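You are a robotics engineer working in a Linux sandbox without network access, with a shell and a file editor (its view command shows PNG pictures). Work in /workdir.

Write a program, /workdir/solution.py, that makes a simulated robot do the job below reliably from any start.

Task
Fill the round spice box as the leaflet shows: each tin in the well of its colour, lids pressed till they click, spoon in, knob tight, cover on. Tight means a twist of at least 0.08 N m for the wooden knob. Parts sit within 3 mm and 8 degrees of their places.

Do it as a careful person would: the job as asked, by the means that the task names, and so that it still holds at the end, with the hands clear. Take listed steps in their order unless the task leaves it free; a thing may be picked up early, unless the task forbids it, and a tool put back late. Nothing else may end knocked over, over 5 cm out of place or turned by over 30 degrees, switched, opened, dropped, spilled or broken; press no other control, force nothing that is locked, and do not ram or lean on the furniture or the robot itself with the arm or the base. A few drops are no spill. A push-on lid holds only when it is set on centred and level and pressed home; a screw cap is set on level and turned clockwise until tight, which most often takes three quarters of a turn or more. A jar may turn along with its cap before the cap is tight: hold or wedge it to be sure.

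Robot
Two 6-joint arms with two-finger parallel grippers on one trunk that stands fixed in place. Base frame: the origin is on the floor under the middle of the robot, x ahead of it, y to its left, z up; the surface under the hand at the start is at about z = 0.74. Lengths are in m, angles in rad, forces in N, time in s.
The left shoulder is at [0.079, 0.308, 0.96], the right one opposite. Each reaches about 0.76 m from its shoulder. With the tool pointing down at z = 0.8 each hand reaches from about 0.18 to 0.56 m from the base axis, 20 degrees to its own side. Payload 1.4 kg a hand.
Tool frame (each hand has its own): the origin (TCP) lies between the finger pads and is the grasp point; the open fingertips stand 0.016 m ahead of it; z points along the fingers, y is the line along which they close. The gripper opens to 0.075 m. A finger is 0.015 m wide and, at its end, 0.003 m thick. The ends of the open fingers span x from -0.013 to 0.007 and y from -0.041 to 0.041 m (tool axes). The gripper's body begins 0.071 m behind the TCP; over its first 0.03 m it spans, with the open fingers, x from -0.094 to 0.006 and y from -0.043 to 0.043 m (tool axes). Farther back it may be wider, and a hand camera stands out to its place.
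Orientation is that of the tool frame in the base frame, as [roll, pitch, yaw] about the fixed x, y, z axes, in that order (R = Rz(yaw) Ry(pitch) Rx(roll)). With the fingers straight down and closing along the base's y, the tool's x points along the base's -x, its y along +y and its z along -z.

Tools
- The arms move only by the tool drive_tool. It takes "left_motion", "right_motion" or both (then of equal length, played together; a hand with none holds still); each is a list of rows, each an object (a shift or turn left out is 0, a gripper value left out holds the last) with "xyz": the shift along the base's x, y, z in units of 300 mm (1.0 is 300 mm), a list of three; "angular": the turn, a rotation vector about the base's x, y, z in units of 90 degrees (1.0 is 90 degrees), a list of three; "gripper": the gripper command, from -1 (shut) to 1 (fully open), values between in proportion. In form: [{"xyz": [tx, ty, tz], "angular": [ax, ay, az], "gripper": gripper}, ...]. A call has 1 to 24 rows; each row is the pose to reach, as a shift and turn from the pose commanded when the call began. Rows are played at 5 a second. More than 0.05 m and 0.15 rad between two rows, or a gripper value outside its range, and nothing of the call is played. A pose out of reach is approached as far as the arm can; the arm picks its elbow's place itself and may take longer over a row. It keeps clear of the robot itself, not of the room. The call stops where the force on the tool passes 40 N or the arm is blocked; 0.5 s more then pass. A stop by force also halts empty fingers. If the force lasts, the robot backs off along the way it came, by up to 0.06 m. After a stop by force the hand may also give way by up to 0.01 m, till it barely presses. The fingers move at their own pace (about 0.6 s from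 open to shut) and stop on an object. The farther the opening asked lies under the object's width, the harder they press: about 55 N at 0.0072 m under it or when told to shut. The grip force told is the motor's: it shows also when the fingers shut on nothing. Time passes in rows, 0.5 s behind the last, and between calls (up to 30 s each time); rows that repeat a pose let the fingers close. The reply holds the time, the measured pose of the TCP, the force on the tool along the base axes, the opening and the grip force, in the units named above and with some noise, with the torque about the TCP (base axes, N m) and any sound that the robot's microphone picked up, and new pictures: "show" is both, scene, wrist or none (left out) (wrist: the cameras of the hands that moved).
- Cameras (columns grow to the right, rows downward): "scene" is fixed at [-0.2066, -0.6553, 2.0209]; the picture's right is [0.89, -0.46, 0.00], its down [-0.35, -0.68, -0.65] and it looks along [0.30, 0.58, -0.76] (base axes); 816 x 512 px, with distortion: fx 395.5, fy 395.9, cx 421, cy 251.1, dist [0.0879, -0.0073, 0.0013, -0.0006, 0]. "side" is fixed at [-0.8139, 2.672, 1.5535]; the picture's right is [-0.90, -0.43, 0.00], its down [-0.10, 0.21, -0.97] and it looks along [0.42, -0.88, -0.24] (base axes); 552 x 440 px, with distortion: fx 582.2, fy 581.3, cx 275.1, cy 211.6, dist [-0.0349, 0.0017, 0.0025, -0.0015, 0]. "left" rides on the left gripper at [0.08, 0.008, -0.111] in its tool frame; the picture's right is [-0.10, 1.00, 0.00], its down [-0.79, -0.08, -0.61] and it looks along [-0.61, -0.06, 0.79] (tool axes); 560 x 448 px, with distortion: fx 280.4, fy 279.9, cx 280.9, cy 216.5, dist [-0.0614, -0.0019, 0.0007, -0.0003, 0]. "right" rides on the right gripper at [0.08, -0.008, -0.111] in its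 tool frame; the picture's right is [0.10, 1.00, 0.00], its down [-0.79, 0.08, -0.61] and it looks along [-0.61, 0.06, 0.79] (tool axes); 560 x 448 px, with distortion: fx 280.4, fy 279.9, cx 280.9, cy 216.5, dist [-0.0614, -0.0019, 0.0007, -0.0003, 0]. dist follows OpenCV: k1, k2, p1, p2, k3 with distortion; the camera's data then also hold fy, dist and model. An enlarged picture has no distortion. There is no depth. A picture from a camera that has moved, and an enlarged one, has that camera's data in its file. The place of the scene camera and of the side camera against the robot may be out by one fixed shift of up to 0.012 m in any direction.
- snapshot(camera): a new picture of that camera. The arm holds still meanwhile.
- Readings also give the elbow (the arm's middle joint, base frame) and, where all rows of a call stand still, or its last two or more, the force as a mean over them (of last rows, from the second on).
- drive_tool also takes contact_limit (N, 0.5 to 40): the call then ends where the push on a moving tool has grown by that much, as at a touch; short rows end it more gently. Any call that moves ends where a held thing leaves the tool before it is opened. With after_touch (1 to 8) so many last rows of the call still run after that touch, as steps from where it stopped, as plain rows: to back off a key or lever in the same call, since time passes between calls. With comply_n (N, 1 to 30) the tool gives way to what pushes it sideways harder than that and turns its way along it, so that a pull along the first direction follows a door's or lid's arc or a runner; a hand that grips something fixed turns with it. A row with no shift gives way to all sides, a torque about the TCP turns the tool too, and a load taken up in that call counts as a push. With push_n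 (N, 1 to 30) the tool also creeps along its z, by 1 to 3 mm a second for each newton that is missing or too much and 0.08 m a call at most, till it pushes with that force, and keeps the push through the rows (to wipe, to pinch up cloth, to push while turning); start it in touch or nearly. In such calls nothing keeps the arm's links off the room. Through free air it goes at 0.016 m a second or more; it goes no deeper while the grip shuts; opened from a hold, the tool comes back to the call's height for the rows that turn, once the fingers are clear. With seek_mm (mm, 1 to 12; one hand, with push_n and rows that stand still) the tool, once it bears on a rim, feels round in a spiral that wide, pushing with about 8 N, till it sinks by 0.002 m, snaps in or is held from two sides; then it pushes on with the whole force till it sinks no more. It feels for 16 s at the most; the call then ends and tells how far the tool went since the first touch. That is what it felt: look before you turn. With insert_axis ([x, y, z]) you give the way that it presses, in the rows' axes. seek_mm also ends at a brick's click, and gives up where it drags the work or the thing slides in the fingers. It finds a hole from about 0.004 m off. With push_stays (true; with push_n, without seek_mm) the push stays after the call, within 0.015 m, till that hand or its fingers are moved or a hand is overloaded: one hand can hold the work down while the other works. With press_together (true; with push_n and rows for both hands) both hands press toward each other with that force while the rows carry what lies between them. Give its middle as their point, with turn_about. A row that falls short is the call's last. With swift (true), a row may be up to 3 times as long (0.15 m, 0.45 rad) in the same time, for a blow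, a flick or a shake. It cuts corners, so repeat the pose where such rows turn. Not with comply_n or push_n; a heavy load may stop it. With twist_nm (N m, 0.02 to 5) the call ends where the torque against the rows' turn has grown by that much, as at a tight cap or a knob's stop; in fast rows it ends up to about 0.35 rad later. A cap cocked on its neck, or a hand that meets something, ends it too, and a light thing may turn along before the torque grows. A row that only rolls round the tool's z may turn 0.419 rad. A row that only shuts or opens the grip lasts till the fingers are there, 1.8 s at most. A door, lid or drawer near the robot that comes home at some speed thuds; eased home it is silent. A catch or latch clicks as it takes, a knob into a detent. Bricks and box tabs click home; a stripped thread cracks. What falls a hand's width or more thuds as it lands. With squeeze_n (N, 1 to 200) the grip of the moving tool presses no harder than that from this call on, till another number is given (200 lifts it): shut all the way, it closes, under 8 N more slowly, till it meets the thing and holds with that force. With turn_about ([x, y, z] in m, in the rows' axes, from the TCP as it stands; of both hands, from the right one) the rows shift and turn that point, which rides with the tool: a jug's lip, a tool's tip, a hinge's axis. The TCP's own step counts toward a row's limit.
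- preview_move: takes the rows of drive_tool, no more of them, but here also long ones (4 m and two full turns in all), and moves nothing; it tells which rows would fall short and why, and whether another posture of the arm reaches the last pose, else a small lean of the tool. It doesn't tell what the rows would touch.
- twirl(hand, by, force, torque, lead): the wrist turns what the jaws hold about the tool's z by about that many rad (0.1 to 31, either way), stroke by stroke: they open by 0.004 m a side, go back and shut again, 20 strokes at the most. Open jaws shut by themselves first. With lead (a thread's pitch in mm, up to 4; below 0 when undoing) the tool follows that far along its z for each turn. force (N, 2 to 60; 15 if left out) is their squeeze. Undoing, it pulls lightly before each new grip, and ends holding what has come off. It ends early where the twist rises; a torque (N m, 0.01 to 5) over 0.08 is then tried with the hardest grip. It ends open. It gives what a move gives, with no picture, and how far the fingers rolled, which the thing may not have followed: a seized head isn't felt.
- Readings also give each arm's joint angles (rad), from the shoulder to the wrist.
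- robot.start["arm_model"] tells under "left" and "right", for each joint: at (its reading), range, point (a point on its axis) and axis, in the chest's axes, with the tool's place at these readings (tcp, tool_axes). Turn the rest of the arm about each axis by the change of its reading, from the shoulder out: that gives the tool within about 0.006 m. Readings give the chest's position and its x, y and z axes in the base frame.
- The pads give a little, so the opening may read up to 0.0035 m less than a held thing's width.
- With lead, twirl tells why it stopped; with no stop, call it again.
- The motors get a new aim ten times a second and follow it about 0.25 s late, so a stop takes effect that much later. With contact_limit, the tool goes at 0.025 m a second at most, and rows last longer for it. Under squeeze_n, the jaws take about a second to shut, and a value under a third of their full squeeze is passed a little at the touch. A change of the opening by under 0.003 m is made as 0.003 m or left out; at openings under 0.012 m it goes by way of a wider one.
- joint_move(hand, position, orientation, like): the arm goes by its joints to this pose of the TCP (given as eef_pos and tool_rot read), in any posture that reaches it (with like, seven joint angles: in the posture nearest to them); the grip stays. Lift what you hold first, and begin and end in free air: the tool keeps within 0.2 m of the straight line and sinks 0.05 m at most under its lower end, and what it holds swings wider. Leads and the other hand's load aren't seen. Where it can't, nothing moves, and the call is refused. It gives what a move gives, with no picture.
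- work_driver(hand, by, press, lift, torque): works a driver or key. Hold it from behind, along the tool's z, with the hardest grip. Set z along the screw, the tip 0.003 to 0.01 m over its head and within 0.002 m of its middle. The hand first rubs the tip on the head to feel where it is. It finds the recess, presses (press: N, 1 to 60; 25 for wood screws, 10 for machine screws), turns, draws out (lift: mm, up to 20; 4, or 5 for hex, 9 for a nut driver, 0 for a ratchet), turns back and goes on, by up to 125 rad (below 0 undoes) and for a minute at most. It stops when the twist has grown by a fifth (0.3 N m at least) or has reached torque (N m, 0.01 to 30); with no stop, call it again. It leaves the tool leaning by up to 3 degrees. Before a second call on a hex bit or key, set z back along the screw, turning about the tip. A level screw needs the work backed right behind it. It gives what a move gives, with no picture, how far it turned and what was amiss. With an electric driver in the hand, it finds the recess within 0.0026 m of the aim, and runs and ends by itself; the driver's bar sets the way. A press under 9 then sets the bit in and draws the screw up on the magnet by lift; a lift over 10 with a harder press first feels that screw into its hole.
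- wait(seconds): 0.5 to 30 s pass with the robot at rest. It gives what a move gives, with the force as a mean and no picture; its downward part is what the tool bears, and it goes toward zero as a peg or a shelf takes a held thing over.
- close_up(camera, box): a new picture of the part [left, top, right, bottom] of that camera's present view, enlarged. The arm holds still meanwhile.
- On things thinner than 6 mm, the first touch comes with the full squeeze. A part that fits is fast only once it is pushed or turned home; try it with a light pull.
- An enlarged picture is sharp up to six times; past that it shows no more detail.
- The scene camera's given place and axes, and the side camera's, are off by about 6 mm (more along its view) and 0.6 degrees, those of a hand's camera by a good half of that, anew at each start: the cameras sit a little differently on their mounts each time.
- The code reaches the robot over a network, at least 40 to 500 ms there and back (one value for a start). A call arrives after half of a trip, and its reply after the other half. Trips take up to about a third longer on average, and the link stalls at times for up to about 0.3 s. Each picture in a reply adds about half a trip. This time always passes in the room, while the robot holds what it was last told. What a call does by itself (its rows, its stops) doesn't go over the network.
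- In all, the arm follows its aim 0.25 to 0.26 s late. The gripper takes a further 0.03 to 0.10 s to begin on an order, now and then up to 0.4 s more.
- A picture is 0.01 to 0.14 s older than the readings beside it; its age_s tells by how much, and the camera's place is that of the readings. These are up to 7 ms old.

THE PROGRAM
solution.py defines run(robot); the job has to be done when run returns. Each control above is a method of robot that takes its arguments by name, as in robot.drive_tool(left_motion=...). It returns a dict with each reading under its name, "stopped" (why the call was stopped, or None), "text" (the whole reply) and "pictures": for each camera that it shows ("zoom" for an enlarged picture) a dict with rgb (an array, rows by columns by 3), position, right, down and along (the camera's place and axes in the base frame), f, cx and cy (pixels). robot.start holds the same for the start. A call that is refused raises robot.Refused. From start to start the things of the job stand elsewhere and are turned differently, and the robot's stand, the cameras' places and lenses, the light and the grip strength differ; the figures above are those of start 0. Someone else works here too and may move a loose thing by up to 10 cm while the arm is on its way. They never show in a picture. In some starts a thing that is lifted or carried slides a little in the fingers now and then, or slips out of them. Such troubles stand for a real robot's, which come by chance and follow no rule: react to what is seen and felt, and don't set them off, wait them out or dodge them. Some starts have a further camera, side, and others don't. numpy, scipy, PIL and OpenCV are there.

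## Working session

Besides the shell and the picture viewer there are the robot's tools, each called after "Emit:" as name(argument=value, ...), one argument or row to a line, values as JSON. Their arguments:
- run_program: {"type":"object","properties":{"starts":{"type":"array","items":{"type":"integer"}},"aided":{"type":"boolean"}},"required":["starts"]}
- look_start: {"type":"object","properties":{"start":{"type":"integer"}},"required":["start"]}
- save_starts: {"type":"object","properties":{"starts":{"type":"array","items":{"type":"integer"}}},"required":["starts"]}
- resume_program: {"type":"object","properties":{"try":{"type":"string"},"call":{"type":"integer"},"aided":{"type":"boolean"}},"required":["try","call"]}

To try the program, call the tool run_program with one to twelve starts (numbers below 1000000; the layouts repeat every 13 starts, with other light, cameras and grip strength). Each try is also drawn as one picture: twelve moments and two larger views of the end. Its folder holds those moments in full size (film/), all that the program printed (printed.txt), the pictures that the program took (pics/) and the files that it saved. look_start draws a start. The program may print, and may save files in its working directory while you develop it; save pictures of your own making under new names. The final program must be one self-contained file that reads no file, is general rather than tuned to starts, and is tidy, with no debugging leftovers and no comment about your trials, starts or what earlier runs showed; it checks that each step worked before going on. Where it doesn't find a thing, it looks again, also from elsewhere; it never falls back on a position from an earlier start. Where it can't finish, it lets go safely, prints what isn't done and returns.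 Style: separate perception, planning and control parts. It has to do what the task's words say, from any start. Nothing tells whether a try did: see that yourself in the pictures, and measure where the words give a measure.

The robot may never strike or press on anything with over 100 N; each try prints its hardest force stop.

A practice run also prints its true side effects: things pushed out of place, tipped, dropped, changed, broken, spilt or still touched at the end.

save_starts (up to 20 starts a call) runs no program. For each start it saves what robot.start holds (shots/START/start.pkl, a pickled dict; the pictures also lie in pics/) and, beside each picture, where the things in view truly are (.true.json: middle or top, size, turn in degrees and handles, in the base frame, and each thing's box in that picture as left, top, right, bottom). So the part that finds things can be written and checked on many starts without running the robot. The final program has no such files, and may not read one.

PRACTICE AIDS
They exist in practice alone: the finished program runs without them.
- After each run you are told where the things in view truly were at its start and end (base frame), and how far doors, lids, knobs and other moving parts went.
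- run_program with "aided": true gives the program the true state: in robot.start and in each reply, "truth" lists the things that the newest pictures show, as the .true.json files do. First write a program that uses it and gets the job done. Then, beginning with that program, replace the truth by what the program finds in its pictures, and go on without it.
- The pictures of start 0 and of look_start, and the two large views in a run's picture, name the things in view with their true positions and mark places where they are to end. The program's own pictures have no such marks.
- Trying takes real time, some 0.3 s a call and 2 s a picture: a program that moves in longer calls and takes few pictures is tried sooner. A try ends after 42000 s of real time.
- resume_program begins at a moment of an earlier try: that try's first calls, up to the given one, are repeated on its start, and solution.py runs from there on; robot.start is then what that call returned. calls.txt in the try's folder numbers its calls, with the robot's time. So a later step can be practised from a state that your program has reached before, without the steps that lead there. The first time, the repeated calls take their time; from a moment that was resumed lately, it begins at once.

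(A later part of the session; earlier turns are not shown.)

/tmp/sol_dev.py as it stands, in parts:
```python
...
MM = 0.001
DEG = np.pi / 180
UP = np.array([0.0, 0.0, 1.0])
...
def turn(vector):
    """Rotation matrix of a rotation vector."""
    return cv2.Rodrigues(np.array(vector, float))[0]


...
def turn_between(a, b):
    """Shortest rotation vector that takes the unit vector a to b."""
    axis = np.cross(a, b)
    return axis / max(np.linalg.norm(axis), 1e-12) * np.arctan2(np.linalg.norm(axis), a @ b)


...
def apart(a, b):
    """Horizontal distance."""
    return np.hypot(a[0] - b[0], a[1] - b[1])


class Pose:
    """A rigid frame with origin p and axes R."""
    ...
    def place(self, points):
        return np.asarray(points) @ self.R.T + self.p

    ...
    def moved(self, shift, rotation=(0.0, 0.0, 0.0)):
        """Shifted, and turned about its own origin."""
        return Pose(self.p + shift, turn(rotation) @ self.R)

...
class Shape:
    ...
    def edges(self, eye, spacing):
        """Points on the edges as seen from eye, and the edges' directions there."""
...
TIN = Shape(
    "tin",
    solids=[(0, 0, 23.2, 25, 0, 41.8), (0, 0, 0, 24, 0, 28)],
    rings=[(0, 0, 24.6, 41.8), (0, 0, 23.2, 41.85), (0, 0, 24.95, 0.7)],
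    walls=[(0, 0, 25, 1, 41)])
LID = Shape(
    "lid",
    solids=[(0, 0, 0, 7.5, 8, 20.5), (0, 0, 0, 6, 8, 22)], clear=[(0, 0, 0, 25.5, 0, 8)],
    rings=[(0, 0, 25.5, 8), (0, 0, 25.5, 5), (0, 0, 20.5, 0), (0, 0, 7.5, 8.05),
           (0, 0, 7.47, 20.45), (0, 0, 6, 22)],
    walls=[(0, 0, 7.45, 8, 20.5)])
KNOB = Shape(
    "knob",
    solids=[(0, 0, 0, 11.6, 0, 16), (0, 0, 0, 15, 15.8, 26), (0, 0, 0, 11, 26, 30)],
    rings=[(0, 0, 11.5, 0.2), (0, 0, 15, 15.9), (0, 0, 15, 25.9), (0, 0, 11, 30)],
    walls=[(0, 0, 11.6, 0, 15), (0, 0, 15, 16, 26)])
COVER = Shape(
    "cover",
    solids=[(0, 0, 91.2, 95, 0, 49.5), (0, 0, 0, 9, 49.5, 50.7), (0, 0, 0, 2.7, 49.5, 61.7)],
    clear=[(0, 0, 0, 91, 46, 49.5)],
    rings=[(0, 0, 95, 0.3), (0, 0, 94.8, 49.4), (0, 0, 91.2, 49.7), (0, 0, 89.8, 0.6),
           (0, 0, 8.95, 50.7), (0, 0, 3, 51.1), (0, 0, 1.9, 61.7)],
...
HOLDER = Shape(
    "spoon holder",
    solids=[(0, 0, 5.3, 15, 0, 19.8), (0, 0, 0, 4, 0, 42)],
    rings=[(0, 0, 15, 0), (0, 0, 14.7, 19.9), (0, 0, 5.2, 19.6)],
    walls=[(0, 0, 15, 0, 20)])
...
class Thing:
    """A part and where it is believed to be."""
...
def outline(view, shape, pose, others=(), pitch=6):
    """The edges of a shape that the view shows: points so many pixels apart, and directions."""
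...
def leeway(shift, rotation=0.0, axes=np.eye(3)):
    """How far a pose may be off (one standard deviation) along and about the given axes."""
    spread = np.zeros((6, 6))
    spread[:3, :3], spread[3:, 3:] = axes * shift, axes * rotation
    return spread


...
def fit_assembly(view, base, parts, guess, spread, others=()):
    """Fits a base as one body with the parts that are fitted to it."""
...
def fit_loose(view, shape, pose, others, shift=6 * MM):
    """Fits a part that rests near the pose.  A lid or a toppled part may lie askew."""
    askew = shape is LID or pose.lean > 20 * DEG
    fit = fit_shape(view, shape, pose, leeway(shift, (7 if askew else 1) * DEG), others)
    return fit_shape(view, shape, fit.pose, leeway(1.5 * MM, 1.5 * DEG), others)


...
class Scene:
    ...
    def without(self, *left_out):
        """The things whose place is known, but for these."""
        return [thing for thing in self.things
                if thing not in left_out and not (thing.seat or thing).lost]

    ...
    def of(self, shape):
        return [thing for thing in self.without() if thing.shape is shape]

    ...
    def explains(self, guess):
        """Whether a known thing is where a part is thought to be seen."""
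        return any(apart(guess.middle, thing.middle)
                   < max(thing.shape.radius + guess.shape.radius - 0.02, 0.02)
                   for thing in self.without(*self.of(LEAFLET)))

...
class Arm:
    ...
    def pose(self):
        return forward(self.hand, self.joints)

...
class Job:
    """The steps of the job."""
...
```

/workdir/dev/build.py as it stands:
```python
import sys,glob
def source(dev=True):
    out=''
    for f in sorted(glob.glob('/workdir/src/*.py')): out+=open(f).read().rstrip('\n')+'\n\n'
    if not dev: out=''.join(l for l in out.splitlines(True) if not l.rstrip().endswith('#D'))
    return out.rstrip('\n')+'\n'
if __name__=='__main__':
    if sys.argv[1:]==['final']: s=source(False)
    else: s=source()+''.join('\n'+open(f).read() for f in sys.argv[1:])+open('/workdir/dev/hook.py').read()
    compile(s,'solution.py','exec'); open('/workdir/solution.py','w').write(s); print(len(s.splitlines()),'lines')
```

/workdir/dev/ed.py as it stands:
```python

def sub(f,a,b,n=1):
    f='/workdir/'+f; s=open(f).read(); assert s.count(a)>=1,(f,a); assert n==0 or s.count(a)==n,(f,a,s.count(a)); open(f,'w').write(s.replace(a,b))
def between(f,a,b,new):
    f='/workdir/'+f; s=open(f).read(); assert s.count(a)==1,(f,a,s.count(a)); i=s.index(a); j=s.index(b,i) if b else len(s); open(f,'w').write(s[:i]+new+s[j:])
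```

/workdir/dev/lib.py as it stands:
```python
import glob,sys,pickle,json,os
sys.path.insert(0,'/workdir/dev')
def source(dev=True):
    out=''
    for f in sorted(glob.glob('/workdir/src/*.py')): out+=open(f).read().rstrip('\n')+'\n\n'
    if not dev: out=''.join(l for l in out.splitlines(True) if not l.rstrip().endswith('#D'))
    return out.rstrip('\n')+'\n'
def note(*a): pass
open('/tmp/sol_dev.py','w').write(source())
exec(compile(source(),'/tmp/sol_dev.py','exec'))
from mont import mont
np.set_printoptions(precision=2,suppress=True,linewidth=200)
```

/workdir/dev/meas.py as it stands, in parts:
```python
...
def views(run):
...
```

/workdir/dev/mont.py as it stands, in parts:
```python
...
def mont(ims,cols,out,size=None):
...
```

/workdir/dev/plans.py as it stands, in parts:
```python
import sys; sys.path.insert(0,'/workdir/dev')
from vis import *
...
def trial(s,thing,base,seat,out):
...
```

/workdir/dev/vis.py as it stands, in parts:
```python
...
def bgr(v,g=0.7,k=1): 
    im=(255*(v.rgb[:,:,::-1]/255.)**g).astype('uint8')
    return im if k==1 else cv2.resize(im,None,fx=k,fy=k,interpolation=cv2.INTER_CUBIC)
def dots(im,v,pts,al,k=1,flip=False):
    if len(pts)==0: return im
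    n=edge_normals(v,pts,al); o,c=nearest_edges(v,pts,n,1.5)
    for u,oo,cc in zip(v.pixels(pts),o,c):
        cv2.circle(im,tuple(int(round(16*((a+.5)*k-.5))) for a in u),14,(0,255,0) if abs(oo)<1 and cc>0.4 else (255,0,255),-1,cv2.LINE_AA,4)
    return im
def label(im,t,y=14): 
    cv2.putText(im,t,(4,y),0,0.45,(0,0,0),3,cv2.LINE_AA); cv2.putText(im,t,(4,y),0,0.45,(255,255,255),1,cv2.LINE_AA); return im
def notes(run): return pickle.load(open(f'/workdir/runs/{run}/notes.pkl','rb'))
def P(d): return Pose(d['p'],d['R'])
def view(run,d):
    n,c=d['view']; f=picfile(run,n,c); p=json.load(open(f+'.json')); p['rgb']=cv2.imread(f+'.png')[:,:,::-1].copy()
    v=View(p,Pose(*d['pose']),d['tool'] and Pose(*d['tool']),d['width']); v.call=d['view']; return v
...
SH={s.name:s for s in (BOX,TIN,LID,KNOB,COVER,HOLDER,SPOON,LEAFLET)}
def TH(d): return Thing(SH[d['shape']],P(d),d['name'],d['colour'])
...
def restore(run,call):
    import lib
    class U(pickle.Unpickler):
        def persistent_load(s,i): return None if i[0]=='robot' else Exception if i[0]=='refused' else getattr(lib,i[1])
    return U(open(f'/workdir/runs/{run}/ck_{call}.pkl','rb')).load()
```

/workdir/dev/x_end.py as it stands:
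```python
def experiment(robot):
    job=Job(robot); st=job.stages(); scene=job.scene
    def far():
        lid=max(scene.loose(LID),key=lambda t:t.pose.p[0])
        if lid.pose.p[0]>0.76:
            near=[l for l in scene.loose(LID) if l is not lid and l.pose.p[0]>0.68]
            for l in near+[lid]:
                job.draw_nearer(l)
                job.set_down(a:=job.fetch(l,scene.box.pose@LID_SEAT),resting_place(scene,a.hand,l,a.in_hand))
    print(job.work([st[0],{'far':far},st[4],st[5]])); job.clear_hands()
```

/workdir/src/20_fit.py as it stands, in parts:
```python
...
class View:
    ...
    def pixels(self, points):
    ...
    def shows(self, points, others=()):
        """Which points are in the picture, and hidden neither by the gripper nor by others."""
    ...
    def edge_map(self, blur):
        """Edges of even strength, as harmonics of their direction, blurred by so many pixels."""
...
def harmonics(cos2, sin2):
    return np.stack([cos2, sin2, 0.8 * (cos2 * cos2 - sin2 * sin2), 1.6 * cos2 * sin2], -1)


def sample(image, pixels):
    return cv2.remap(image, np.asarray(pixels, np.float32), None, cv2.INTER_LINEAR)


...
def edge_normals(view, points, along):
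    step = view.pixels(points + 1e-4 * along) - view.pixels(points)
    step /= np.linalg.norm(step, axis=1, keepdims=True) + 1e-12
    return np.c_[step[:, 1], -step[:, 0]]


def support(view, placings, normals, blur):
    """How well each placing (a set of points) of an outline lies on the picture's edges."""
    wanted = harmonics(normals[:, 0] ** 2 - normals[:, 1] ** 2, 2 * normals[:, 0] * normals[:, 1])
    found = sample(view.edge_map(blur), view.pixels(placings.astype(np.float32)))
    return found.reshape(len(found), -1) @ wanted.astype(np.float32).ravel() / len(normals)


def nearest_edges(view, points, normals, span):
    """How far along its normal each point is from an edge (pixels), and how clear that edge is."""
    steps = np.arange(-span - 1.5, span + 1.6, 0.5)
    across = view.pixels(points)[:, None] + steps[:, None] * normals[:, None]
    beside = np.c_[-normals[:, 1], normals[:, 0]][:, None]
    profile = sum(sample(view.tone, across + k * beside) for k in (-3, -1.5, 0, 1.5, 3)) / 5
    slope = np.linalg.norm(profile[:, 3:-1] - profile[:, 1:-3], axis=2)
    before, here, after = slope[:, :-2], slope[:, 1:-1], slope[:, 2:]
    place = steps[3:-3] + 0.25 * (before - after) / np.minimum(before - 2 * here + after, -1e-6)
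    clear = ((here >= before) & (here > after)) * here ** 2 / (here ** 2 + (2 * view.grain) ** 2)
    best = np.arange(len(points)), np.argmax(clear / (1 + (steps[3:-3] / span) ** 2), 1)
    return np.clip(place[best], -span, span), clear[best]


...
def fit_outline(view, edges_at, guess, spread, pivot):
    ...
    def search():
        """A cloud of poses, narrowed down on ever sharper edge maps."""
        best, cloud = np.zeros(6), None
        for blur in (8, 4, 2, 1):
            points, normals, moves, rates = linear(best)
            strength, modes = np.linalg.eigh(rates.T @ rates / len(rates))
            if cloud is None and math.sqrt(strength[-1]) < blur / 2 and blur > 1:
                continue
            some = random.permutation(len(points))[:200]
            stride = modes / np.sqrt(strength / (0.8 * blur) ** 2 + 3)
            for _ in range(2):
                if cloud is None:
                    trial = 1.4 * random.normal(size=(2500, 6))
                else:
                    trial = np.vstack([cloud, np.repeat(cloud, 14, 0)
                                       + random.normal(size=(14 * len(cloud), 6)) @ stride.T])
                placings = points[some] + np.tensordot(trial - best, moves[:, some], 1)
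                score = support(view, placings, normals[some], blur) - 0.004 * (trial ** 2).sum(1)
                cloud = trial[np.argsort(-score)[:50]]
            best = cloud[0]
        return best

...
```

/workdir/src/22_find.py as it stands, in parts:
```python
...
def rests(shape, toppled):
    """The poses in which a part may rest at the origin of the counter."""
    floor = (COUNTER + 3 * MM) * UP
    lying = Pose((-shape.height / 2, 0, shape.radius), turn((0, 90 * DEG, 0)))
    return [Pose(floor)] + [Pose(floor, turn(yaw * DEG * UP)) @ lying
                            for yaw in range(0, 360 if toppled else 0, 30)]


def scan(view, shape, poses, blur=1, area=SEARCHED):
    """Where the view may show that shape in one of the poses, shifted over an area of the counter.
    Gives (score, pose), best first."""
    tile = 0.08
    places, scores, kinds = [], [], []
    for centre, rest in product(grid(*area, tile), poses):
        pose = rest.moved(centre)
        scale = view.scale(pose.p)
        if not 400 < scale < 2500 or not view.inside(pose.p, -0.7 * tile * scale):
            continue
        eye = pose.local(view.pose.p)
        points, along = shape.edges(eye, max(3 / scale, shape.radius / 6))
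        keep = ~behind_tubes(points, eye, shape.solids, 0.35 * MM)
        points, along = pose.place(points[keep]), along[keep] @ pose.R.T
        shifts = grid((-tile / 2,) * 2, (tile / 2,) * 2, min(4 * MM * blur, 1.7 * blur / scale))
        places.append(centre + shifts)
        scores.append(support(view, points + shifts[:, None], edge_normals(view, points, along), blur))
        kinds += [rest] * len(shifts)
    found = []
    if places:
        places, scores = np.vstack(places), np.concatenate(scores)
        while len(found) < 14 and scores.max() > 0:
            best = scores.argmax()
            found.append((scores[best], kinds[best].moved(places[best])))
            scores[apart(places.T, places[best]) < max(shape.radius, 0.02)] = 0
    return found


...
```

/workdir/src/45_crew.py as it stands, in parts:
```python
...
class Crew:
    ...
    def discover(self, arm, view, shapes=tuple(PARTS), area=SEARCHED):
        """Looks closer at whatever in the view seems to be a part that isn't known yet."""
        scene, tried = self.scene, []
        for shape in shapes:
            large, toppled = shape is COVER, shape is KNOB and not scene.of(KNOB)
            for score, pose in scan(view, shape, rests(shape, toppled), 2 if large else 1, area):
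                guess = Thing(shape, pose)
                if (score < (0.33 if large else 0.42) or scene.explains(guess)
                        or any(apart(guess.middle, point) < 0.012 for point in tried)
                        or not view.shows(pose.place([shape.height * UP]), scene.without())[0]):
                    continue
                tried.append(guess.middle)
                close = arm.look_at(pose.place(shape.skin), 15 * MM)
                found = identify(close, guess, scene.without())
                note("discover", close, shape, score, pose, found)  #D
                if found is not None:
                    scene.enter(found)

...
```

View /workdir/v/a.png

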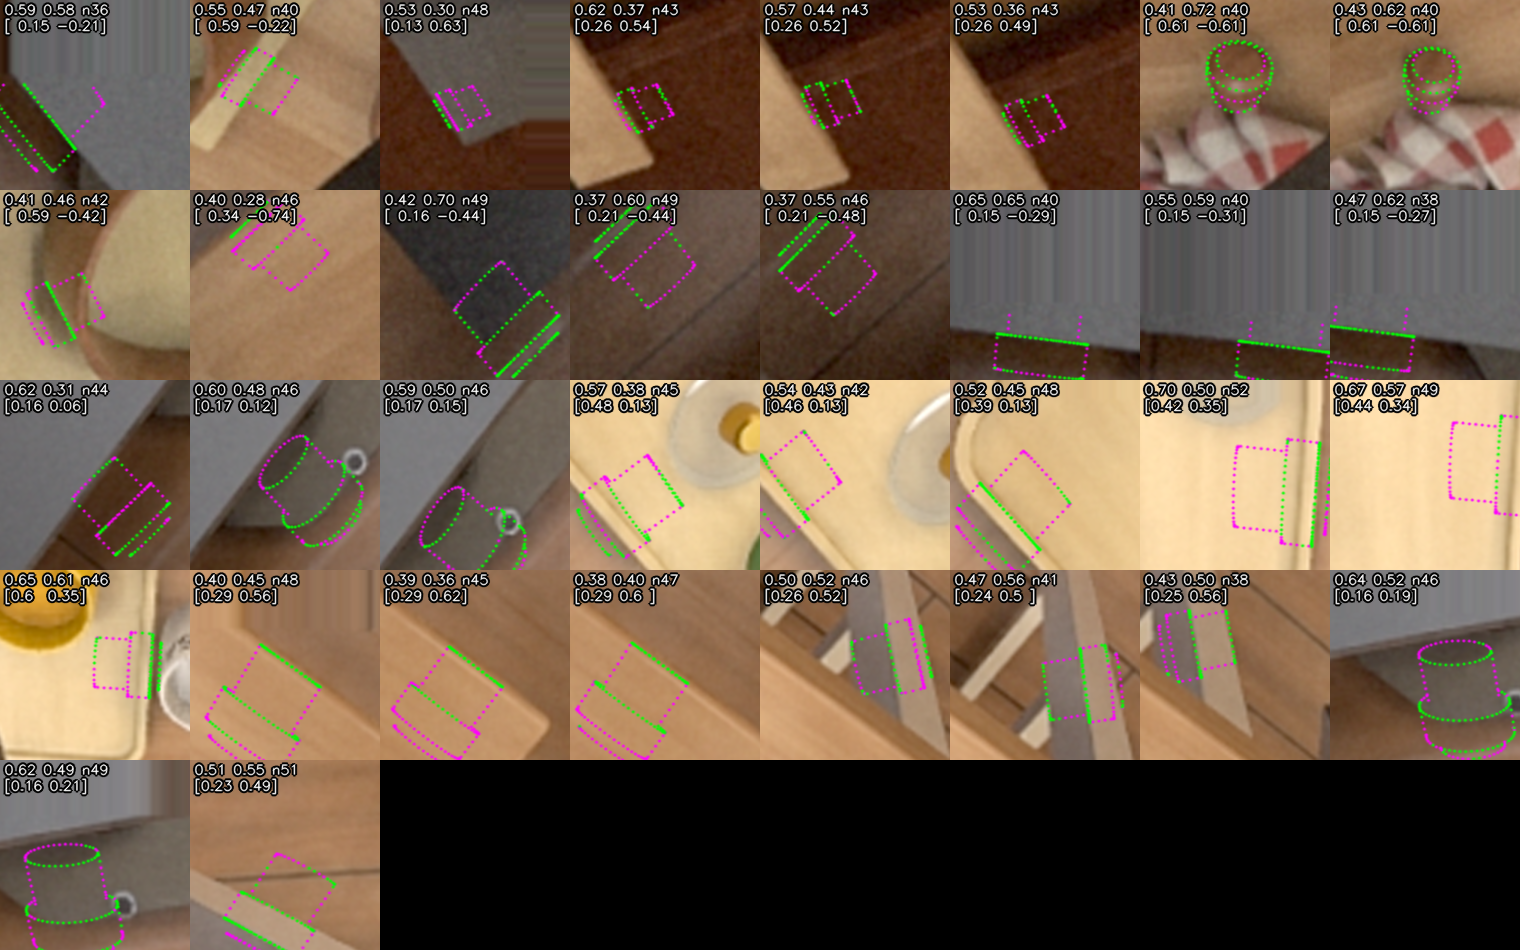

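```bash
cd /workdir && python - <<'E'
import sys; sys.path.insert(0,'/workdir/dev')
from ed import *
between('src/20_fit.py','def support(','def nearest_edges','''def support(view, placings, normals, blur, all_round=False):
    """How well each placing (a set of points) of an outline lies on the picture's edges.  If all round,
    edges along the outline's main direction are not enough."""
    wanted = harmonics(normals[:, 0] ** 2 - normals[:, 1] ** 2, 2 * normals[:, 0] * normals[:, 1])
    found = sample(view.edge_map(blur), view.pixels(placings.astype(np.float32)))
    weights = [wanted / len(wanted)]
    if all_round:
        across = wanted[:, :2] @ wanted[:, :2].mean(0) < 0
        weights.append(1.6 * wanted * across[:, None] / max(across.sum(), 1))
    return (found.reshape(len(found), -1) @ np.float32(weights).reshape(len(weights), -1).T).min(1)


''')
sub('src/22_find.py','''        scores.append(support(view, points + shifts[:, None], edge_normals(view, points, along), blur))
''','''        scores.append(support(view, points + shifts[:, None], edge_normals(view, points, along), blur,
                              all_round=True))
''')
sub('src/22_find.py','''    lying = Pose((-shape.height / 2, 0, shape.radius), turn((0, 90 * DEG, 0)))''','''    lying = Pose((-shape.height / 2, 0, 0.75 * shape.radius), turn((0, 80 * DEG, 0)))''')
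E
cat > dev/t1.py <<'E'
import sys; sys.path.insert(0,'/workdir/dev')
from vis import *
import time, lib
job=restore('022_start2',124); s=job.scene
k=np.array([0.595,-0.6,0.755]); sup=lib.support
for v in s.views[:20]:
    t=time.time(); f=[(sc,p) for sc,p in scan(v,KNOB,rests(KNOB,True)) if not s.explains(Thing(KNOB,p)) and v.shows(p.place([0.03*UP]),s.without())[0]]
    near=[(i,sc,p) for i,(sc,p) in enumerate(f) if apart(p.p,k)<0.04]
    print(v.call,'%.1fs'%(time.time()-t),[round(float(a[0]),2) for a in f[:4]],[(i,round(float(sc),2)) for i,sc,p in near],end=' ')
    out=[]
    for sh in (COVER,TIN,HOLDER,LID):
        r=[]
        for allr in (0,1):
            lib.support=sup if allr else (lambda *a,all_round=False: sup(*a))
            r.append(scan(v,sh,rests(sh,False),2 if sh is COVER else 1))
        for t in s.of(sh):
            a,b=[max([sc for sc,p in x if apart(p.p,t.pose.p)<0.025],default=0) for x in r]
            if a>0.3 and a-b>0.02: out.append(f'{sh.name[:3]} {a:.2f}>{b:.2f}')
    print(out); v.blurred={}
E
python dev/t1.py
```

```text
(35, 'right') 3.7s [0.38, 0.37, 0.33, 0.33] [] []
(41, 'right') 4.3s [0.43, 0.34] [] []
(50, 'right') 5.0s [] [] ['tin 0.57>0.55']
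(55, 'right') 4.7s [0.44, 0.39] [(0, 0.44)] []
(57, 'right') 4.5s [0.44, 0.37, 0.36, 0.36] [(0, 0.44), (6, 0.32)] []
(60, 'right') 3.7s [0.28, 0.27, 0.25] [] []
(62, 'right') 4.9s [0.4, 0.36, 0.34, 0.34] [] []
(66, 'left') 3.6s [0.39, 0.33] [] []
(70, 'left') 4.4s [0.55, 0.42] [] []
(72, 'left') 5.2s [] [] []
(74, 'left') 4.6s [] [] []
(78, 'left') 4.0s [0.39, 0.36, 0.32, 0.3] [] []
(80, 'left') 3.6s [0.41, 0.41, 0.38, 0.37] [] []
(84, 'left') 5.1s [0.5, 0.39, 0.36] [] []
(89, 'right') 4.8s [0.35, 0.33, 0.32, 0.31] [] []
(91, 'right') 5.5s [0.56, 0.46, 0.35, 0.34] [] []
(94, 'right') 5.8s [] [] ['tin 0.50>0.44', 'tin 0.39>0.00']
(97, 'right') 5.9s [0.45, 0.35] [(0, 0.45)] []
(99, 'right') 5.4s [0.52, 0.47, 0.39, 0.37] [(1, 0.47)] []
(101, 'right') 4.5s [0.44, 0.26, 0.25, 0.25] [(0, 0.44), (3, 0.25)] []
```

```bash
cd /workdir && python - <<'E'
import sys; sys.path.insert(0,'/workdir/dev')
from ed import *
sub('src/45_crew.py','(0.33 if large else 0.42)','(0.33 if large else 0.38 if toppled else 0.42)')
sub('dev/x_end.py','job=Job(robot);','job=Job(robot); job.patience=4;')
E
python dev/build.py dev/x_end.py
```

```text
2079 lines
```

Emit:
run_program(
  starts=[8,2],
)

```text
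start 8: the program ran to its end; ended at 492 s after 254 calls; force stops 0; side effects: spice cover is still touched; picture: runs/023_start8/film.png
truly, at the start (base frame, m): round spice box middle [0.499, 0.009, 0.755], turned -88.0 degrees; turmeric tin middle [0.508, 0.417, 0.765], turned -90.0 degrees; chili tin middle [0.43, 0.417, 0.765], turned -90.0 degrees; salt tin middle [0.625, 0.526, 0.761], turned -13.0 degrees; mint tin middle [0.342, -0.044, 0.761], turned 168.0 degrees; cumin tin middle [0.585, 0.393, 0.765], turned -15.0 degrees; mustard tin middle [0.508, 0.335, 0.765], turned -90.0 degrees; coriander tin middle [0.548, 0.532, 0.761], turned -172.0 degrees; spice spoon middle [0.49, -0.374, 0.777], turned -91.0 degrees; glazed box cover middle [0.532, -0.239, 0.779], turned -91.0 degrees; clear lid middle [0.78, 0.316, 0.751], turned 0.0 degrees; clear lid middle [0.698, 0.299, 0.751], turned 46.0 degrees; clear lid middle [0.359, 0.488, 0.753], turned 155.0 degrees; clear lid middle [0.319, 0.078, 0.751], turned -36.0 degrees; clear lid middle [0.415, 0.26, 0.755], turned -62.0 degrees; clear lid middle [0.489, -0.505, 0.751], turned -118.0 degrees
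truly, at the end (base frame, m): round spice box middle [0.499, 0.009, 0.755], turned -88.0 degrees; turmeric tin middle [0.508, 0.417, 0.765], turned -90.0 degrees; chili tin middle [0.43, 0.417, 0.765], turned -90.0 degrees; salt tin middle [0.625, 0.526, 0.761], turned -13.0 degrees; mint tin middle [0.342, -0.044, 0.761], turned 168.0 degrees; cumin tin middle [0.585, 0.393, 0.765], turned -15.0 degrees; mustard tin middle [0.508, 0.335, 0.765], turned -90.0 degrees; coriander tin middle [0.548, 0.532, 0.761], turned -172.0 degrees; spice spoon middle [0.498, -0.372, 0.777], turned -90.0 degrees; glazed box cover middle [0.251, -0.329, 0.823], turned -119.0 degrees; clear lid middle [0.49, 0.269, 0.755], turned 1.0 degrees; clear lid middle [0.568, 0.267, 0.755], turned 46.0 degrees; clear lid middle [0.359, 0.488, 0.753], turned 155.0 degrees; clear lid middle [0.319, 0.078, 0.751], turned -36.0 degrees; clear lid middle [0.415, 0.26, 0.755], turned -62.0 degrees; clear lid middle [0.489, -0.505, 0.751], turned -118.0 degrees
Trouble: the knob is not on its stud.
Trouble: the cover is not where it was.
Trouble: the cover is not where it was.
Trouble: the cover is not to be seen.
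Trouble while recovering: the right arm: stopped in row 10 (right hand): the held thing left the tool; the commanded pose is now the measured one.
['the knob', 'the cover']
calls 254 real s 730 cpu 88

start 2: the program ran to its end; ended at 516 s after 248 calls; force stops 0; side effects: none; picture: runs/023_start2/film.png
truly, at the start (base frame, m): round spice box middle [0.531, -0.094, 0.755], turned -113.0 degrees; turmeric tin middle [0.558, 0.317, 0.765], turned -90.0 degrees; chili tin middle [0.473, 0.249, 0.765], turned 98.0 degrees; salt tin middle [0.601, 0.397, 0.761], turned -24.0 degrees; mint tin middle [0.558, 0.153, 0.765], turned -90.0 degrees; cumin tin middle [0.434, 0.463, 0.761], turned 145.0 degrees; mustard tin middle [0.558, 0.235, 0.765], turned -90.0 degrees; coriander tin middle [0.638, 0.177, 0.765], turned 22.0 degrees; spice spoon middle [0.539, -0.48, 0.777], turned -90.0 degrees; glazed box cover middle [0.579, -0.345, 0.779], turned -90.0 degrees; clear lid middle [0.387, 0.335, 0.755], turned -67.0 degrees; clear lid middle [0.352, -0.124, 0.751], turned -84.0 degrees; clear lid middle [0.351, -0.015, 0.751], turned 26.0 degrees; clear lid middle [0.331, 0.199, 0.753], turned -167.0 degrees; clear lid middle [0.482, 0.158, 0.755], turned 109.0 degrees; clear lid middle [0.364, -0.337, 0.759], turned 130.0 degrees
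truly, at the end (base frame, m): round spice box middle [0.531, -0.094, 0.755], turned -113.0 degrees; turmeric tin middle [0.558, 0.317, 0.765], turned -90.0 degrees; chili tin middle [0.473, 0.249, 0.765], turned 98.0 degrees; salt tin middle [0.601, 0.397, 0.761], turned -24.0 degrees; mint tin middle [0.558, 0.153, 0.765], turned -90.0 degrees; cumin tin middle [0.434, 0.463, 0.761], turned 145.0 degrees; mustard tin middle [0.558, 0.235, 0.765], turned -90.0 degrees; coriander tin middle [0.638, 0.177, 0.765], turned 22.0 degrees; spice spoon middle [0.539, -0.48, 0.777], turned -90.0 degrees; glazed box cover middle [0.531, -0.093, 0.793], turned -129.0 degrees; clear lid middle [0.387, 0.335, 0.755], turned -67.0 degrees; clear lid middle [0.352, -0.124, 0.751], turned -84.0 degrees; clear lid middle [0.351, -0.015, 0.751], turned 26.0 degrees; clear lid middle [0.331, 0.199, 0.753], turned -167.0 degrees; clear lid middle [0.482, 0.158, 0.755], turned 109.0 degrees; clear lid middle [0.364, -0.337, 0.759], turned 130.0 degrees
[]
calls 248 real s 869 cpu 66
```

```bash
cd /workdir && python dev/log.py 023_start8 170 260 plan,inspect,held,base,seated,gripped,dipped,pressed,screw,knob,trouble,stopped | cut -c1-170 | tail -75; echo; python dev/log.py 023_start2 0 260 plan,inspect,held,seated,gripped,dipped,pressed,screw,knob,trouble,stopped | cut -c1-170
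```

```text
173 plan knob [ 276.5 -164.4  739.2] right 15 None
177 inspect knob m 0.93 n 140 d [-1.8  2.6 -0.9] lean [0.2 0.2]
179 gripped right w 28.3 pinch at [-0.9  0.2 20.8] q [ 32.  15. 143.  10.  -7. -27.]
182 held knob m 0.93 n 123 d [0.3 0.1 0.4] lean [-1.  -0.3]
182 base cover m 0.89 n 345 d [ 0.7 -3.1 -0.5] lean [-0.6 -0.4]
182 base cover m 0.90 n 345 d [-0. -0. -0.] lean [-0.6 -0.4]
184 held knob m 0.96 n 130 d [-0.  -0.   0.1] lean [-0.7 -0.4]
184 base cover m 0.91 n 318 d [-1.3  0.2 -0.1] lean [-0.4 -0.2]
184 base cover m 0.90 n 320 d [-0. -0.  0.] lean [-0.4 -0.2]
186 held knob m 0.97 n 126 d [ 0.   0.  -0.1] lean [-1.  -0.5]
186 base cover m 0.92 n 325 d [0.5 0.7 0.9] lean [-0.4 -0.3]
186 base cover m 0.92 n 323 d [-0.  0.  0.] lean [-0.4 -0.3]
187 dipped [-0.9 -0.3  4.7]
188 screw 7.0 0.1
189 screw 7.0 0.09
190 screw 7.0 0.08
195 knob 0.89 0.80 [-0.4  1.   5.1]
196 gripped right w 28.8 pinch at [ 0.1 -4.2 21.3] q [   8.   53.   59.   72.  -13. -108.]
197 screw 7.0 0.1
198 screw 7.0 0.12
199 screw 7.0 0.09
204 knob 0.85 0.54 [ 1.4 -2.8  8.1]
204 trouble the knob is not on its stud
206 plan knob [ 530.4 -234.6  802.6] right 15 None
209 inspect knob m 0.94 n 142 d [ 2.7 -1.2  1.2] lean [-0.5 -0.4]
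211 gripped right w 28.6 pinch at [-0.8  0.1 18.5] q [ 8. 47. 72. 46.  0. -1.]
214 held knob m 0.94 n 131 d [-0.1  0.3 -0.9] lean [0. 2.]
214 base cover m 0.56 n 325 d [ 2.3 -2.4 15.4] lean [0.  1.2]
214 base cover m 0.60 n 277 d [ 0.2 -0.3 -0. ] lean [0.3 1.3]
216 held knob m 0.94 n 124 d [ 0.1  0.  -0.1] lean [-0.3 -0.8]
216 base cover m 0.20 n 350 d [-1.5  1.9  0.3] lean [0.4 1.2]
216 trouble the cover is not where it was
226 base cover m 0.73 n 269 d [  3.4 -18.2 -11.3] lean [-1.1 -0.4]
226 plan knob [ 536.5 -249.9  785. ] right 15 None
228 inspect knob m 0.95 n 157 d [-5.9 -2.3 17.9] lean [-0.4 -0.2]
230 gripped right w 28.3 pinch at [-0.8 -0.2 21. ] q [ 6. 45. 74. 45.  1.  2.]
233 held knob m 0.89 n 126 d [ 0.4  0.3 -0.2] lean [-1.4  0.2]
233 base cover m 0.74 n 357 d [-2.9  0.1 25.4] lean [-1.4  0.2]
233 trouble the cover is not where it was
237 base cover m 0.26 n 257 d [-26.1  63.2   1.3] lean [-0.7 -0.4]
239 base cover m 0.26 n 270 d [-42.7  11.8  -3.9] lean [ 0.1 -1.3]
241 base cover m 0.00 n 0 d [0. 0. 0.] lean [-1.1 -0.4]
244 base cover m 0.00 n 0 d [0. 0. 0.] lean [-1.1 -0.4]
246 base cover m 0.00 n 0 d [0. 0. 0.] lean [-1.1 -0.4]
246 trouble the cover is not to be seen
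250 stopped right stopped in row 10 (right hand): the held thing left the tool; the commanded pose is now the measured one time_s: 484.7
left_eef_pos: [0.2189, 0.4522, 0.9825]
left_tool_rot: [-3.102, -0.005, -2.325]
left_contact_force: [0.4, 0.4, -0.4]
left_moment: [0.0, 0.02, -0.01]
left_gripper_width: 0.031
left_gripper_force: 0.0
left_joint angles: [-0.798, -0.026, 0.0, 1.843, 1.33, 1.531, 0.017]
left_elbow: [0.0689, 0.3089, 1.2242]
right_eef_pos: [0.3442, -0.3092, 0.7921]
right_tool_rot: [3.126, 0.256, 3.1]
right_contact_force: [-0.4, 0.6, 0.9]
right_moment: [-0.03, -0.01, 0.02]
right_gripper_width: 0.0
right_gripper_force: 17.7
right_joint angles: [-0.042, 0.264, 0.0, 2.339, 0.284, 1.555, 0.002]
right_elbow: [0.149, -0.304, 1.2149]
right joints allow a turn about the tool's z of: [2.094, -2.094]
chest position: [0.0, 0.0, 0.9599]
chest axes: [[1.0, 0.0, 0.0], [0.0, 1.0, 0.0], [0.0, 0.0, 1.0]]
stopped in row 10 (right hand): the held thing left the tool; the commanded pose is now the measured one
250 trouble the right arm: stopped in row 10 (right hand): the held thing left the tool; the commanded pose is now the measured one

78 plan knob [ 615.5 -611.3  749.5] right -20 [ 404.  -409.6  743. ]
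82 inspect knob m 0.85 n 95 d [ 1.5 -1.4  2.8] lean [-38.2 -63.8]
84 gripped right w 28.9 pinch at [-16.8   9.2   6. ] q [-29.  59.  84. -17.   2.   1.]
90 plan knob [ 405.6 -409.   748.9] right 22 None
92 inspect knob m 0.86 n 144 d [ 5.5 -0.3 -2.5] lean [-0.9  0. ]
94 gripped right w 28.6 pinch at [ 0.8  0.2 21.2] q [-17.  27. 123.   8.   2.   3.]
97 held knob m 0.91 n 122 d [-0.2  0.2 -0.4] lean [-0.1 -0. ]
99 held knob m 0.92 n 132 d [-0.  -0.   0.1] lean [-0.4 -0.3]
100 dipped [-0.5  0.1  5.1]
101 screw 7.0 0.05
102 screw 7.0 0.09
103 screw 7.0 0.09
107 knob 0.84 0.78 [0.6 1.5 5.3]
108 gripped right w 28.7 pinch at [-0.7 -0.4 22.7] q [ -7.  66.  35.  74. -21. -76.]
109 screw 7.0 0.12
110 screw 7.0 0.09
111 screw 7.0 0.08
115 knob 0.82 0.80 [0.7 1.7 4.5]
116 gripped right w 28.6 pinch at [-1.  -2.4 22.5] q [ -7.  66.  35.  74. -21. -77.]
117 screw 7.0 0.13
118 screw 7.0 0.1
119 screw 7.0 0.08
123 knob 0.83 0.78 [0.7 1.5 4.2]
124 gripped right w 28.7 pinch at [-1.3 -2.3 21.8] q [ -7.  66.  36.  74. -21. -77.]
125 screw 7.0 0.09
126 screw 7.0 0.1
127 screw 7.0 0.06
131 knob 0.82 0.76 [0.7 1.7 3.7]
132 gripped right w 28.7 pinch at [-0.  -2.5 22. ] q [ -7.  66.  35.  75. -22. -78.]
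133 screw 7.0 0.08
134 screw 7.0 0.11
135 screw 7.0 0.07
139 knob 0.78 0.77 [0.6 1.6 3.4]
140 gripped right w 28.9 pinch at [-1.4 -1.9 22.2] q [ -7.  66.  35.  75. -22. -78.]
141 screw 7.0 0.09
142 screw 7.0 0.11
143 screw 7.0 0.08
147 knob 0.82 0.77 [0.7 1.6 2.9]
148 gripped right w 28.7 pinch at [ 1.  -2.1 22.5] q [ -7.  67.  34.  75. -22. -78.]
149 screw 7.0 0.09
150 screw 7.0 0.1
151 screw 7.0 0.07
155 knob 0.79 0.75 [0.8 1.8 2.4]
156 gripped right w 28.7 pinch at [-1.6 -3.1 21.7] q [ -7.  68.  31.  77. -21. -79.]
157 screw 7.0 0.07
158 screw 7.0 0.08
159 screw 7.0 0.03
163 knob 0.75 0.77 [0.6 2.  2. ]
164 gripped right w 28.6 pinch at [-0.6 -2.7 22.5] q [ -7.  67.  33.  76. -21. -79.]
165 screw 7.0 0.11
166 screw 7.0 0.07
167 screw 7.0 0.03
171 knob 0.78 0.76 [0.6 1.6 1.8]
172 gripped right w 28.7 pinch at [ 1.  -2.1 24. ] q [ -7.  68.  31.  77. -22. -79.]
173 screw 7.0 0.08
174 screw 7.0 0.1
175 screw 7.0 0.03
179 knob 0.81 0.79 [0.8 1.8 1.1]
180 gripped right w 28.7 pinch at [-0.3 -2.3 20.9] q [ -7.  66.  36.  72. -21. -74.]
181 screw 7.0 0.08
182 screw 7.0 0.09
183 screw 7.0 0.06
187 knob 0.80 0.76 [0.7 1.6 0.8]
188 gripped right w 28.5 pinch at [-0.7 -1.6 22.3] q [ -7.  69.  30.  77. -22. -80.]
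189 screw 7.0 0.07
190 screw 7.0 0.09
191 screw 7.0 0.08
195 knob 0.82 0.75 [0.5 1.6 0.4]
196 gripped right w 28.3 pinch at [ 1.3 -1.6 24.9] q [ -7.  69.  30.  78. -22. -81.]
197 screw 7.0 0.1
198 screw 7.0 0.09
199 screw 7.0 0.08
203 knob 0.86 0.78 [ 0.7  1.6 -0. ]
204 gripped right w 28.7 pinch at [ 0.9 -1.4 24.5] q [ -7.  66.  34.  74. -21. -76.]
205 screw 7.0 0.1
206 screw 7.0 0.12
207 screw 7.0 0.06
211 knob 0.87 0.78 [ 0.8  1.9 -0.7]
212 gripped right w 28.3 pinch at [ 0.6 -2.4 22.7] q [ -7.  68.  32.  75. -22. -77.]
213 screw 8.4 0.08
214 screw 8.4 0.19
215 screw 8.4 0.49
219 knob 0.83 0.77 [ 1.1  2.  -1.2]
220 gripped right w 28.3 pinch at [ 0.7 -3.3 21. ] q [ -7.  67.  34.  71. -21. -69.]
221 screw 9.799999999999999 0.57
225 knob 0.86 0.77 [ 1.   1.6 -0.9]
226 plan cover [ 592.6 -341.2  748.6] right 22 None
229 inspect cover m 0.76 n 318 d [0.5 0.9 0.2] lean [-0.5 -0.2]
231 gripped right w 28.3 pinch at [ 0.3  0.8 71.6] q [-4. 54. 60. 44. -1. -4.]
234 held cover m 0.78 n 359 d [-0.   0.1 -0.6] lean [-0.   1.3]
236 held cover m 0.73 n 357 d [-0.   0.   0.1] lean [-0.1  0.2]
238 held cover m 0.74 n 357 d [-0. -0.  0.] lean [-0.3 -0.1]
239 dipped [-0.8 -0.6  2.1]
241 pressed 8  [-1.9, -0.5, 2.3]
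242 pressed 16  [5.2, 1.6, 14.8]
243 screw 5 0.68
247 seated cover m 0.75 n 227 d [0.3 0.5 0.1] lean [ 0.1 -0.2]
```

```bash
cd /workdir && cat > dev/knobpics.py <<'E'
import sys; sys.path.insert(0,'/workdir/dev')
from vis import *
ims=[]
for a in sys.argv[1:]:
    run,c=a.split(':'); n=[n for n in notes(run) if n[0]==int(c) and n[1]=='knob'][0]; v=view(run,n[2]); im=bgr(v,0.7,1.5)
    dots(im,v,*outline(v,KNOB,P(n[3]),(),5),1.5); dots(im,v,*outline(v,COVER,P(n[4]),[Thing(KNOB,P(n[3]))],6),1.5); ims.append(label(im,a))
    print(a,n[3]['p']*1000,n[4]['p']*1000,turn_between(UP,n[4]['R'][:,2])/DEG)
mont(ims,2,'v/a.png')
E
python dev/knobpics.py 023_start8:195 023_start8:204; python dev/log.py 023_start8 186 206 follow,call | cut -c1-200
```

```text
023_start8:195 [ 531.51 -233.56  803.08] [ 531.78 -234.29  747.  ] [ 0.3   0.14 -0.  ]
023_start8:204 [ 530.44 -234.65  802.64] [ 528.02 -231.48  743.63] [ 0.34  0.98 -0.  ]
186 close_up t None ['2.05 times; it has an f, cx and cy of its own']
187 drive_tool t 352.4 []
187 follow r [-0.03 -0.07 -0.01 -0.06  0.04  0.17] [0 1 0 0 0 0] [ 0.5 -0.2  0.6]
188 drive_tool t 354.9 []
188 follow r [-0.07  0.35 -0.4   0.33  0.2  -0.41] [-1  1 -1  1  1  1] [-0.1 -1.4 -1.1]
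189 drive_tool t 357.2 []
189 follow r [-0.09  0.34 -0.34  0.27  0.24 -0.69] [-1  1 -1  1  1  1] [-0.5 -1.7 -1.2]
190 drive_tool t 359.7 []
190 follow r [ 0.14  0.55 -0.67  0.8   0.19 -0.44] [ 1  1 -1  1 -1  1] [-1.8  0.5 -1.5]
191 drive_tool t 361.4 []
192 drive_tool t 363.2 []
193 drive_tool t 368.7 []
194 drive_tool t 371.0 []
194 follow r [-0.09 -0.29  0.47 -0.33 -0.08  0.36] [ 1  1 -1  1  1 -1] [-0.5 -0.7  0.2]
195 snapshot t None ['taken']
196 drive_tool t 373.6 []
197 drive_tool t 376.9 []
197 follow r [ 0.04  0.16 -0.21 -0.32  0.29 -0.48] [ 1 -1  1 -1  1  1] [ 2.4 -0.5 -0.3]
198 drive_tool t 380.2 []
198 follow r [ 0.01  0.4  -0.33 -0.38  0.62 -0.59] [ 1  1 -1  1  1  1] [ 2.5 -1.7 -1.6]
199 drive_tool t 383.6 []
199 follow r [-0.09  0.01  0.45 -0.61  0.51 -0.58] [ 1  1 -1  1 -1  1] [ 0.2 -2.1 -2.1]
200 drive_tool t 385.3 []
201 drive_tool t 386.6 []
202 drive_tool t 392.1 []
203 drive_tool t 394.4 []
203 follow r [-0.03  0.03 -0.12  0.   -0.12  0.01] [ 1  1 -1  1  1 -1] [0.5 0.2 0.3]
204 snapshot t None ['taken']
205 drive_tool t 396.1 []
206 drive_tool t 398.4 []
206 follow r [-0.02  0.11 -0.19  0.2   0.04 -0.05] [ 0 -1 -1  1  0  0] [-0.1 -0.3 -0. ]
```

View /workdir/v/a.png

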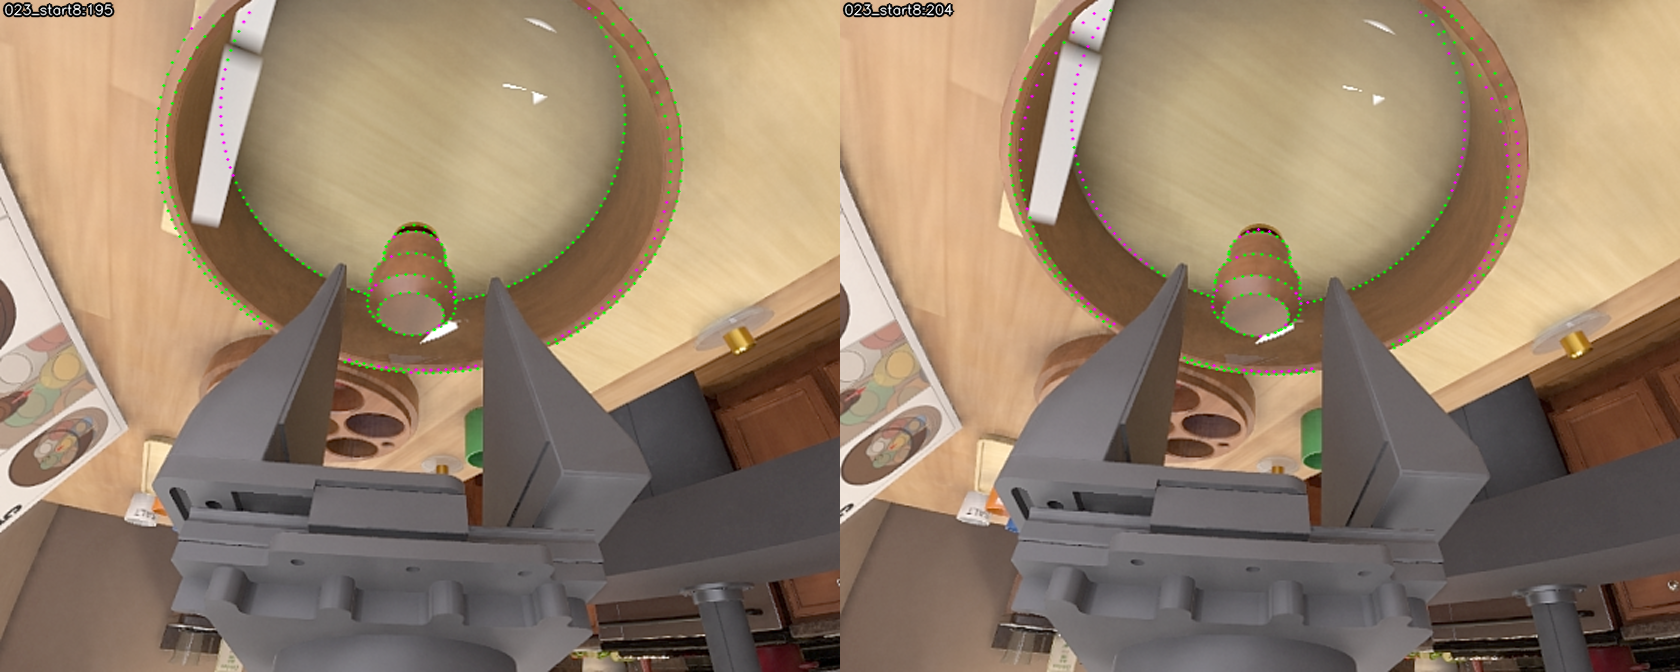

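```bash
cd /workdir && cat > dev/robust.py <<'E'
import sys; sys.path.insert(0,'/workdir/dev')
from vis import *
import time
rng=np.random.default_rng(1)
def test(name,f,ref,sig,n=10):
    t=time.time(); fits=[f(ref.moved(rng.normal(size=3)*sig*(1,1,0.5),rng.normal(size=3)*sig/0.004*0.4*DEG)) for _ in range(n)]
    best=max(fits+[f(ref)],key=lambda x:x.match)
    bad=[x for x in fits if np.linalg.norm(x.pose.p-best.pose.p)>1.5*MM]
    print(name,'best %.2f'%best.match,'bad',len(bad),[round(float(x.match),2) for x in bad],'%.2fs'%((time.time()-t)/(n+1)),flush=True); return len(bad)
tot=0
for run,c in (('023_start8',204),('023_start2',163)):
    n=[n for n in notes(run) if n[0]==c and n[1]=='knob'][0]; v=view(run,n[2]); k=Thing(KNOB,P(n[3]))
    ref=P(n[4]) if c!=204 else Pose((0.5308,-0.2353,0.747))
    for sig in (1*MM,3*MM): tot+=test(f'{run} knob {sig}',lambda g:fit_loose(v,COVER,g,[k],3*MM),ref,sig)
for run,cs in (('023_start8',(182,)),('023_start2',(97,234,247)),('019_start0',None)):
    N=[n for n in notes(run) if n[1]=='base']; N=[n for n in N if n[0] in cs][1::2] if cs else N[5::37]
    for n in N:
        v=view(run,n[2]); b=TH(n[3]); b.pose=P(n[4]); parts=[TH(t) for t in n[6]]; oth=[TH(t) for t in n[5]]
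        tot+=test(f'{run} {n[0]} {b}',lambda g:fit_assembly(v,b,parts,g,leeway(4*MM,4*MM/0.25),oth),b.pose,3*MM)
for run,c in (('023_start2',229),('023_start2',82),('023_start8',177)):
    n=[n for n in notes(run) if n[0]==c and n[1]=='inspect'][0]; v=view(run,n[2])
    tot+=test(f'{run} {c} inspect',lambda g:fit_loose(v,SH[n[3]['shape']],g,[]),P(n[4]),5*MM)
print(tot)
E
python dev/robust.py
```

```text
023_start8 knob 0.001 best 0.79 bad 8 [0.55, 0.56, 0.53, 0.56, 0.54, 0.53, 0.56, 0.52] 0.14s
023_start8 knob 0.003 best 0.80 bad 9 [0.52, 0.52, 0.55, 0.53, 0.55, 0.57, 0.54, 0.53, 0.55] 0.13s
023_start2 knob 0.001 best 0.77 bad 0 [] 0.15s
023_start2 knob 0.003 best 0.78 bad 0 [] 0.13s
023_start8 182 cover best 0.90 bad 0 [] 0.06s
023_start2 97 cover best 0.88 bad 0 [] 0.07s
023_start2 234 box best 0.73 bad 0 [] 0.07s
023_start2 247 box best 0.76 bad 0 [] 0.07s
019_start0 102 box best 0.87 bad 0 [] 0.09s
019_start0 200 box best 0.59 bad 0 [] 0.09s
019_start0 276 box best 0.66 bad 0 [] 0.09s
019_start0 389 box best 0.63 bad 0 [] 0.11s
019_start0 470 box best 0.73 bad 0 [] 0.12s
023_start2 229 inspect best 0.69 bad 0 [] 0.12s
023_start2 82 inspect best 0.87 bad 0 [] 0.06s
023_start8 177 inspect best 0.93 bad 5 [0.39, 0.37, 0.34, 0.35, 0.38] 0.09s
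22
```

```bash
cd /workdir && cp src/20_fit.py /tmp/20_fit.bak && for cell in 0.35 0.7 1.2; do cp /tmp/20_fit.bak src/20_fit.py; python - <<E
import sys; sys.path.insert(0,'/workdir/dev')
from ed import *
sub('src/20_fit.py','''                cloud = trial[np.argsort(-score)[:50]]
''','''                trial = trial[np.argsort(-score)[:1000]]
                cells = np.round(trial @ modes * np.sqrt(np.abs(strength)) / ($cell * blur))
                cloud = trial[np.sort(np.unique(cells, axis=0, return_index=True)[1])[:50]]
''')
E
echo cell $cell; python dev/robust.py | grep -v "bad 0"; done
```

```text
cell 0.35
023_start8 knob 0.001 best 0.79 bad 9 [0.54, 0.54, 0.56, 0.53, 0.52, 0.53, 0.55, 0.52, 0.51] 0.14s
023_start8 knob 0.003 best 0.79 bad 9 [0.55, 0.54, 0.54, 0.54, 0.56, 0.57, 0.55, 0.55, 0.55] 0.13s
18
cell 0.7
023_start8 knob 0.001 best 0.80 bad 3 [0.52, 0.55, 0.62] 0.13s
023_start8 knob 0.003 best 0.80 bad 6 [0.54, 0.55, 0.62, 0.65, 0.54, 0.54] 0.12s
023_start2 229 inspect best 0.69 bad 1 [0.6] 0.11s
10
cell 1.2
023_start8 knob 0.001 best 0.79 bad 2 [0.64, 0.6] 0.11s
023_start8 knob 0.003 best 0.80 bad 1 [0.53] 0.11s
023_start2 knob 0.003 best 0.78 bad 1 [0.57] 0.11s
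019_start0 200 box best 0.59 bad 1 [0.55] 0.08s
023_start2 229 inspect best 0.69 bad 4 [0.56, 0.58, 0.59, 0.58] 0.11s
9
```

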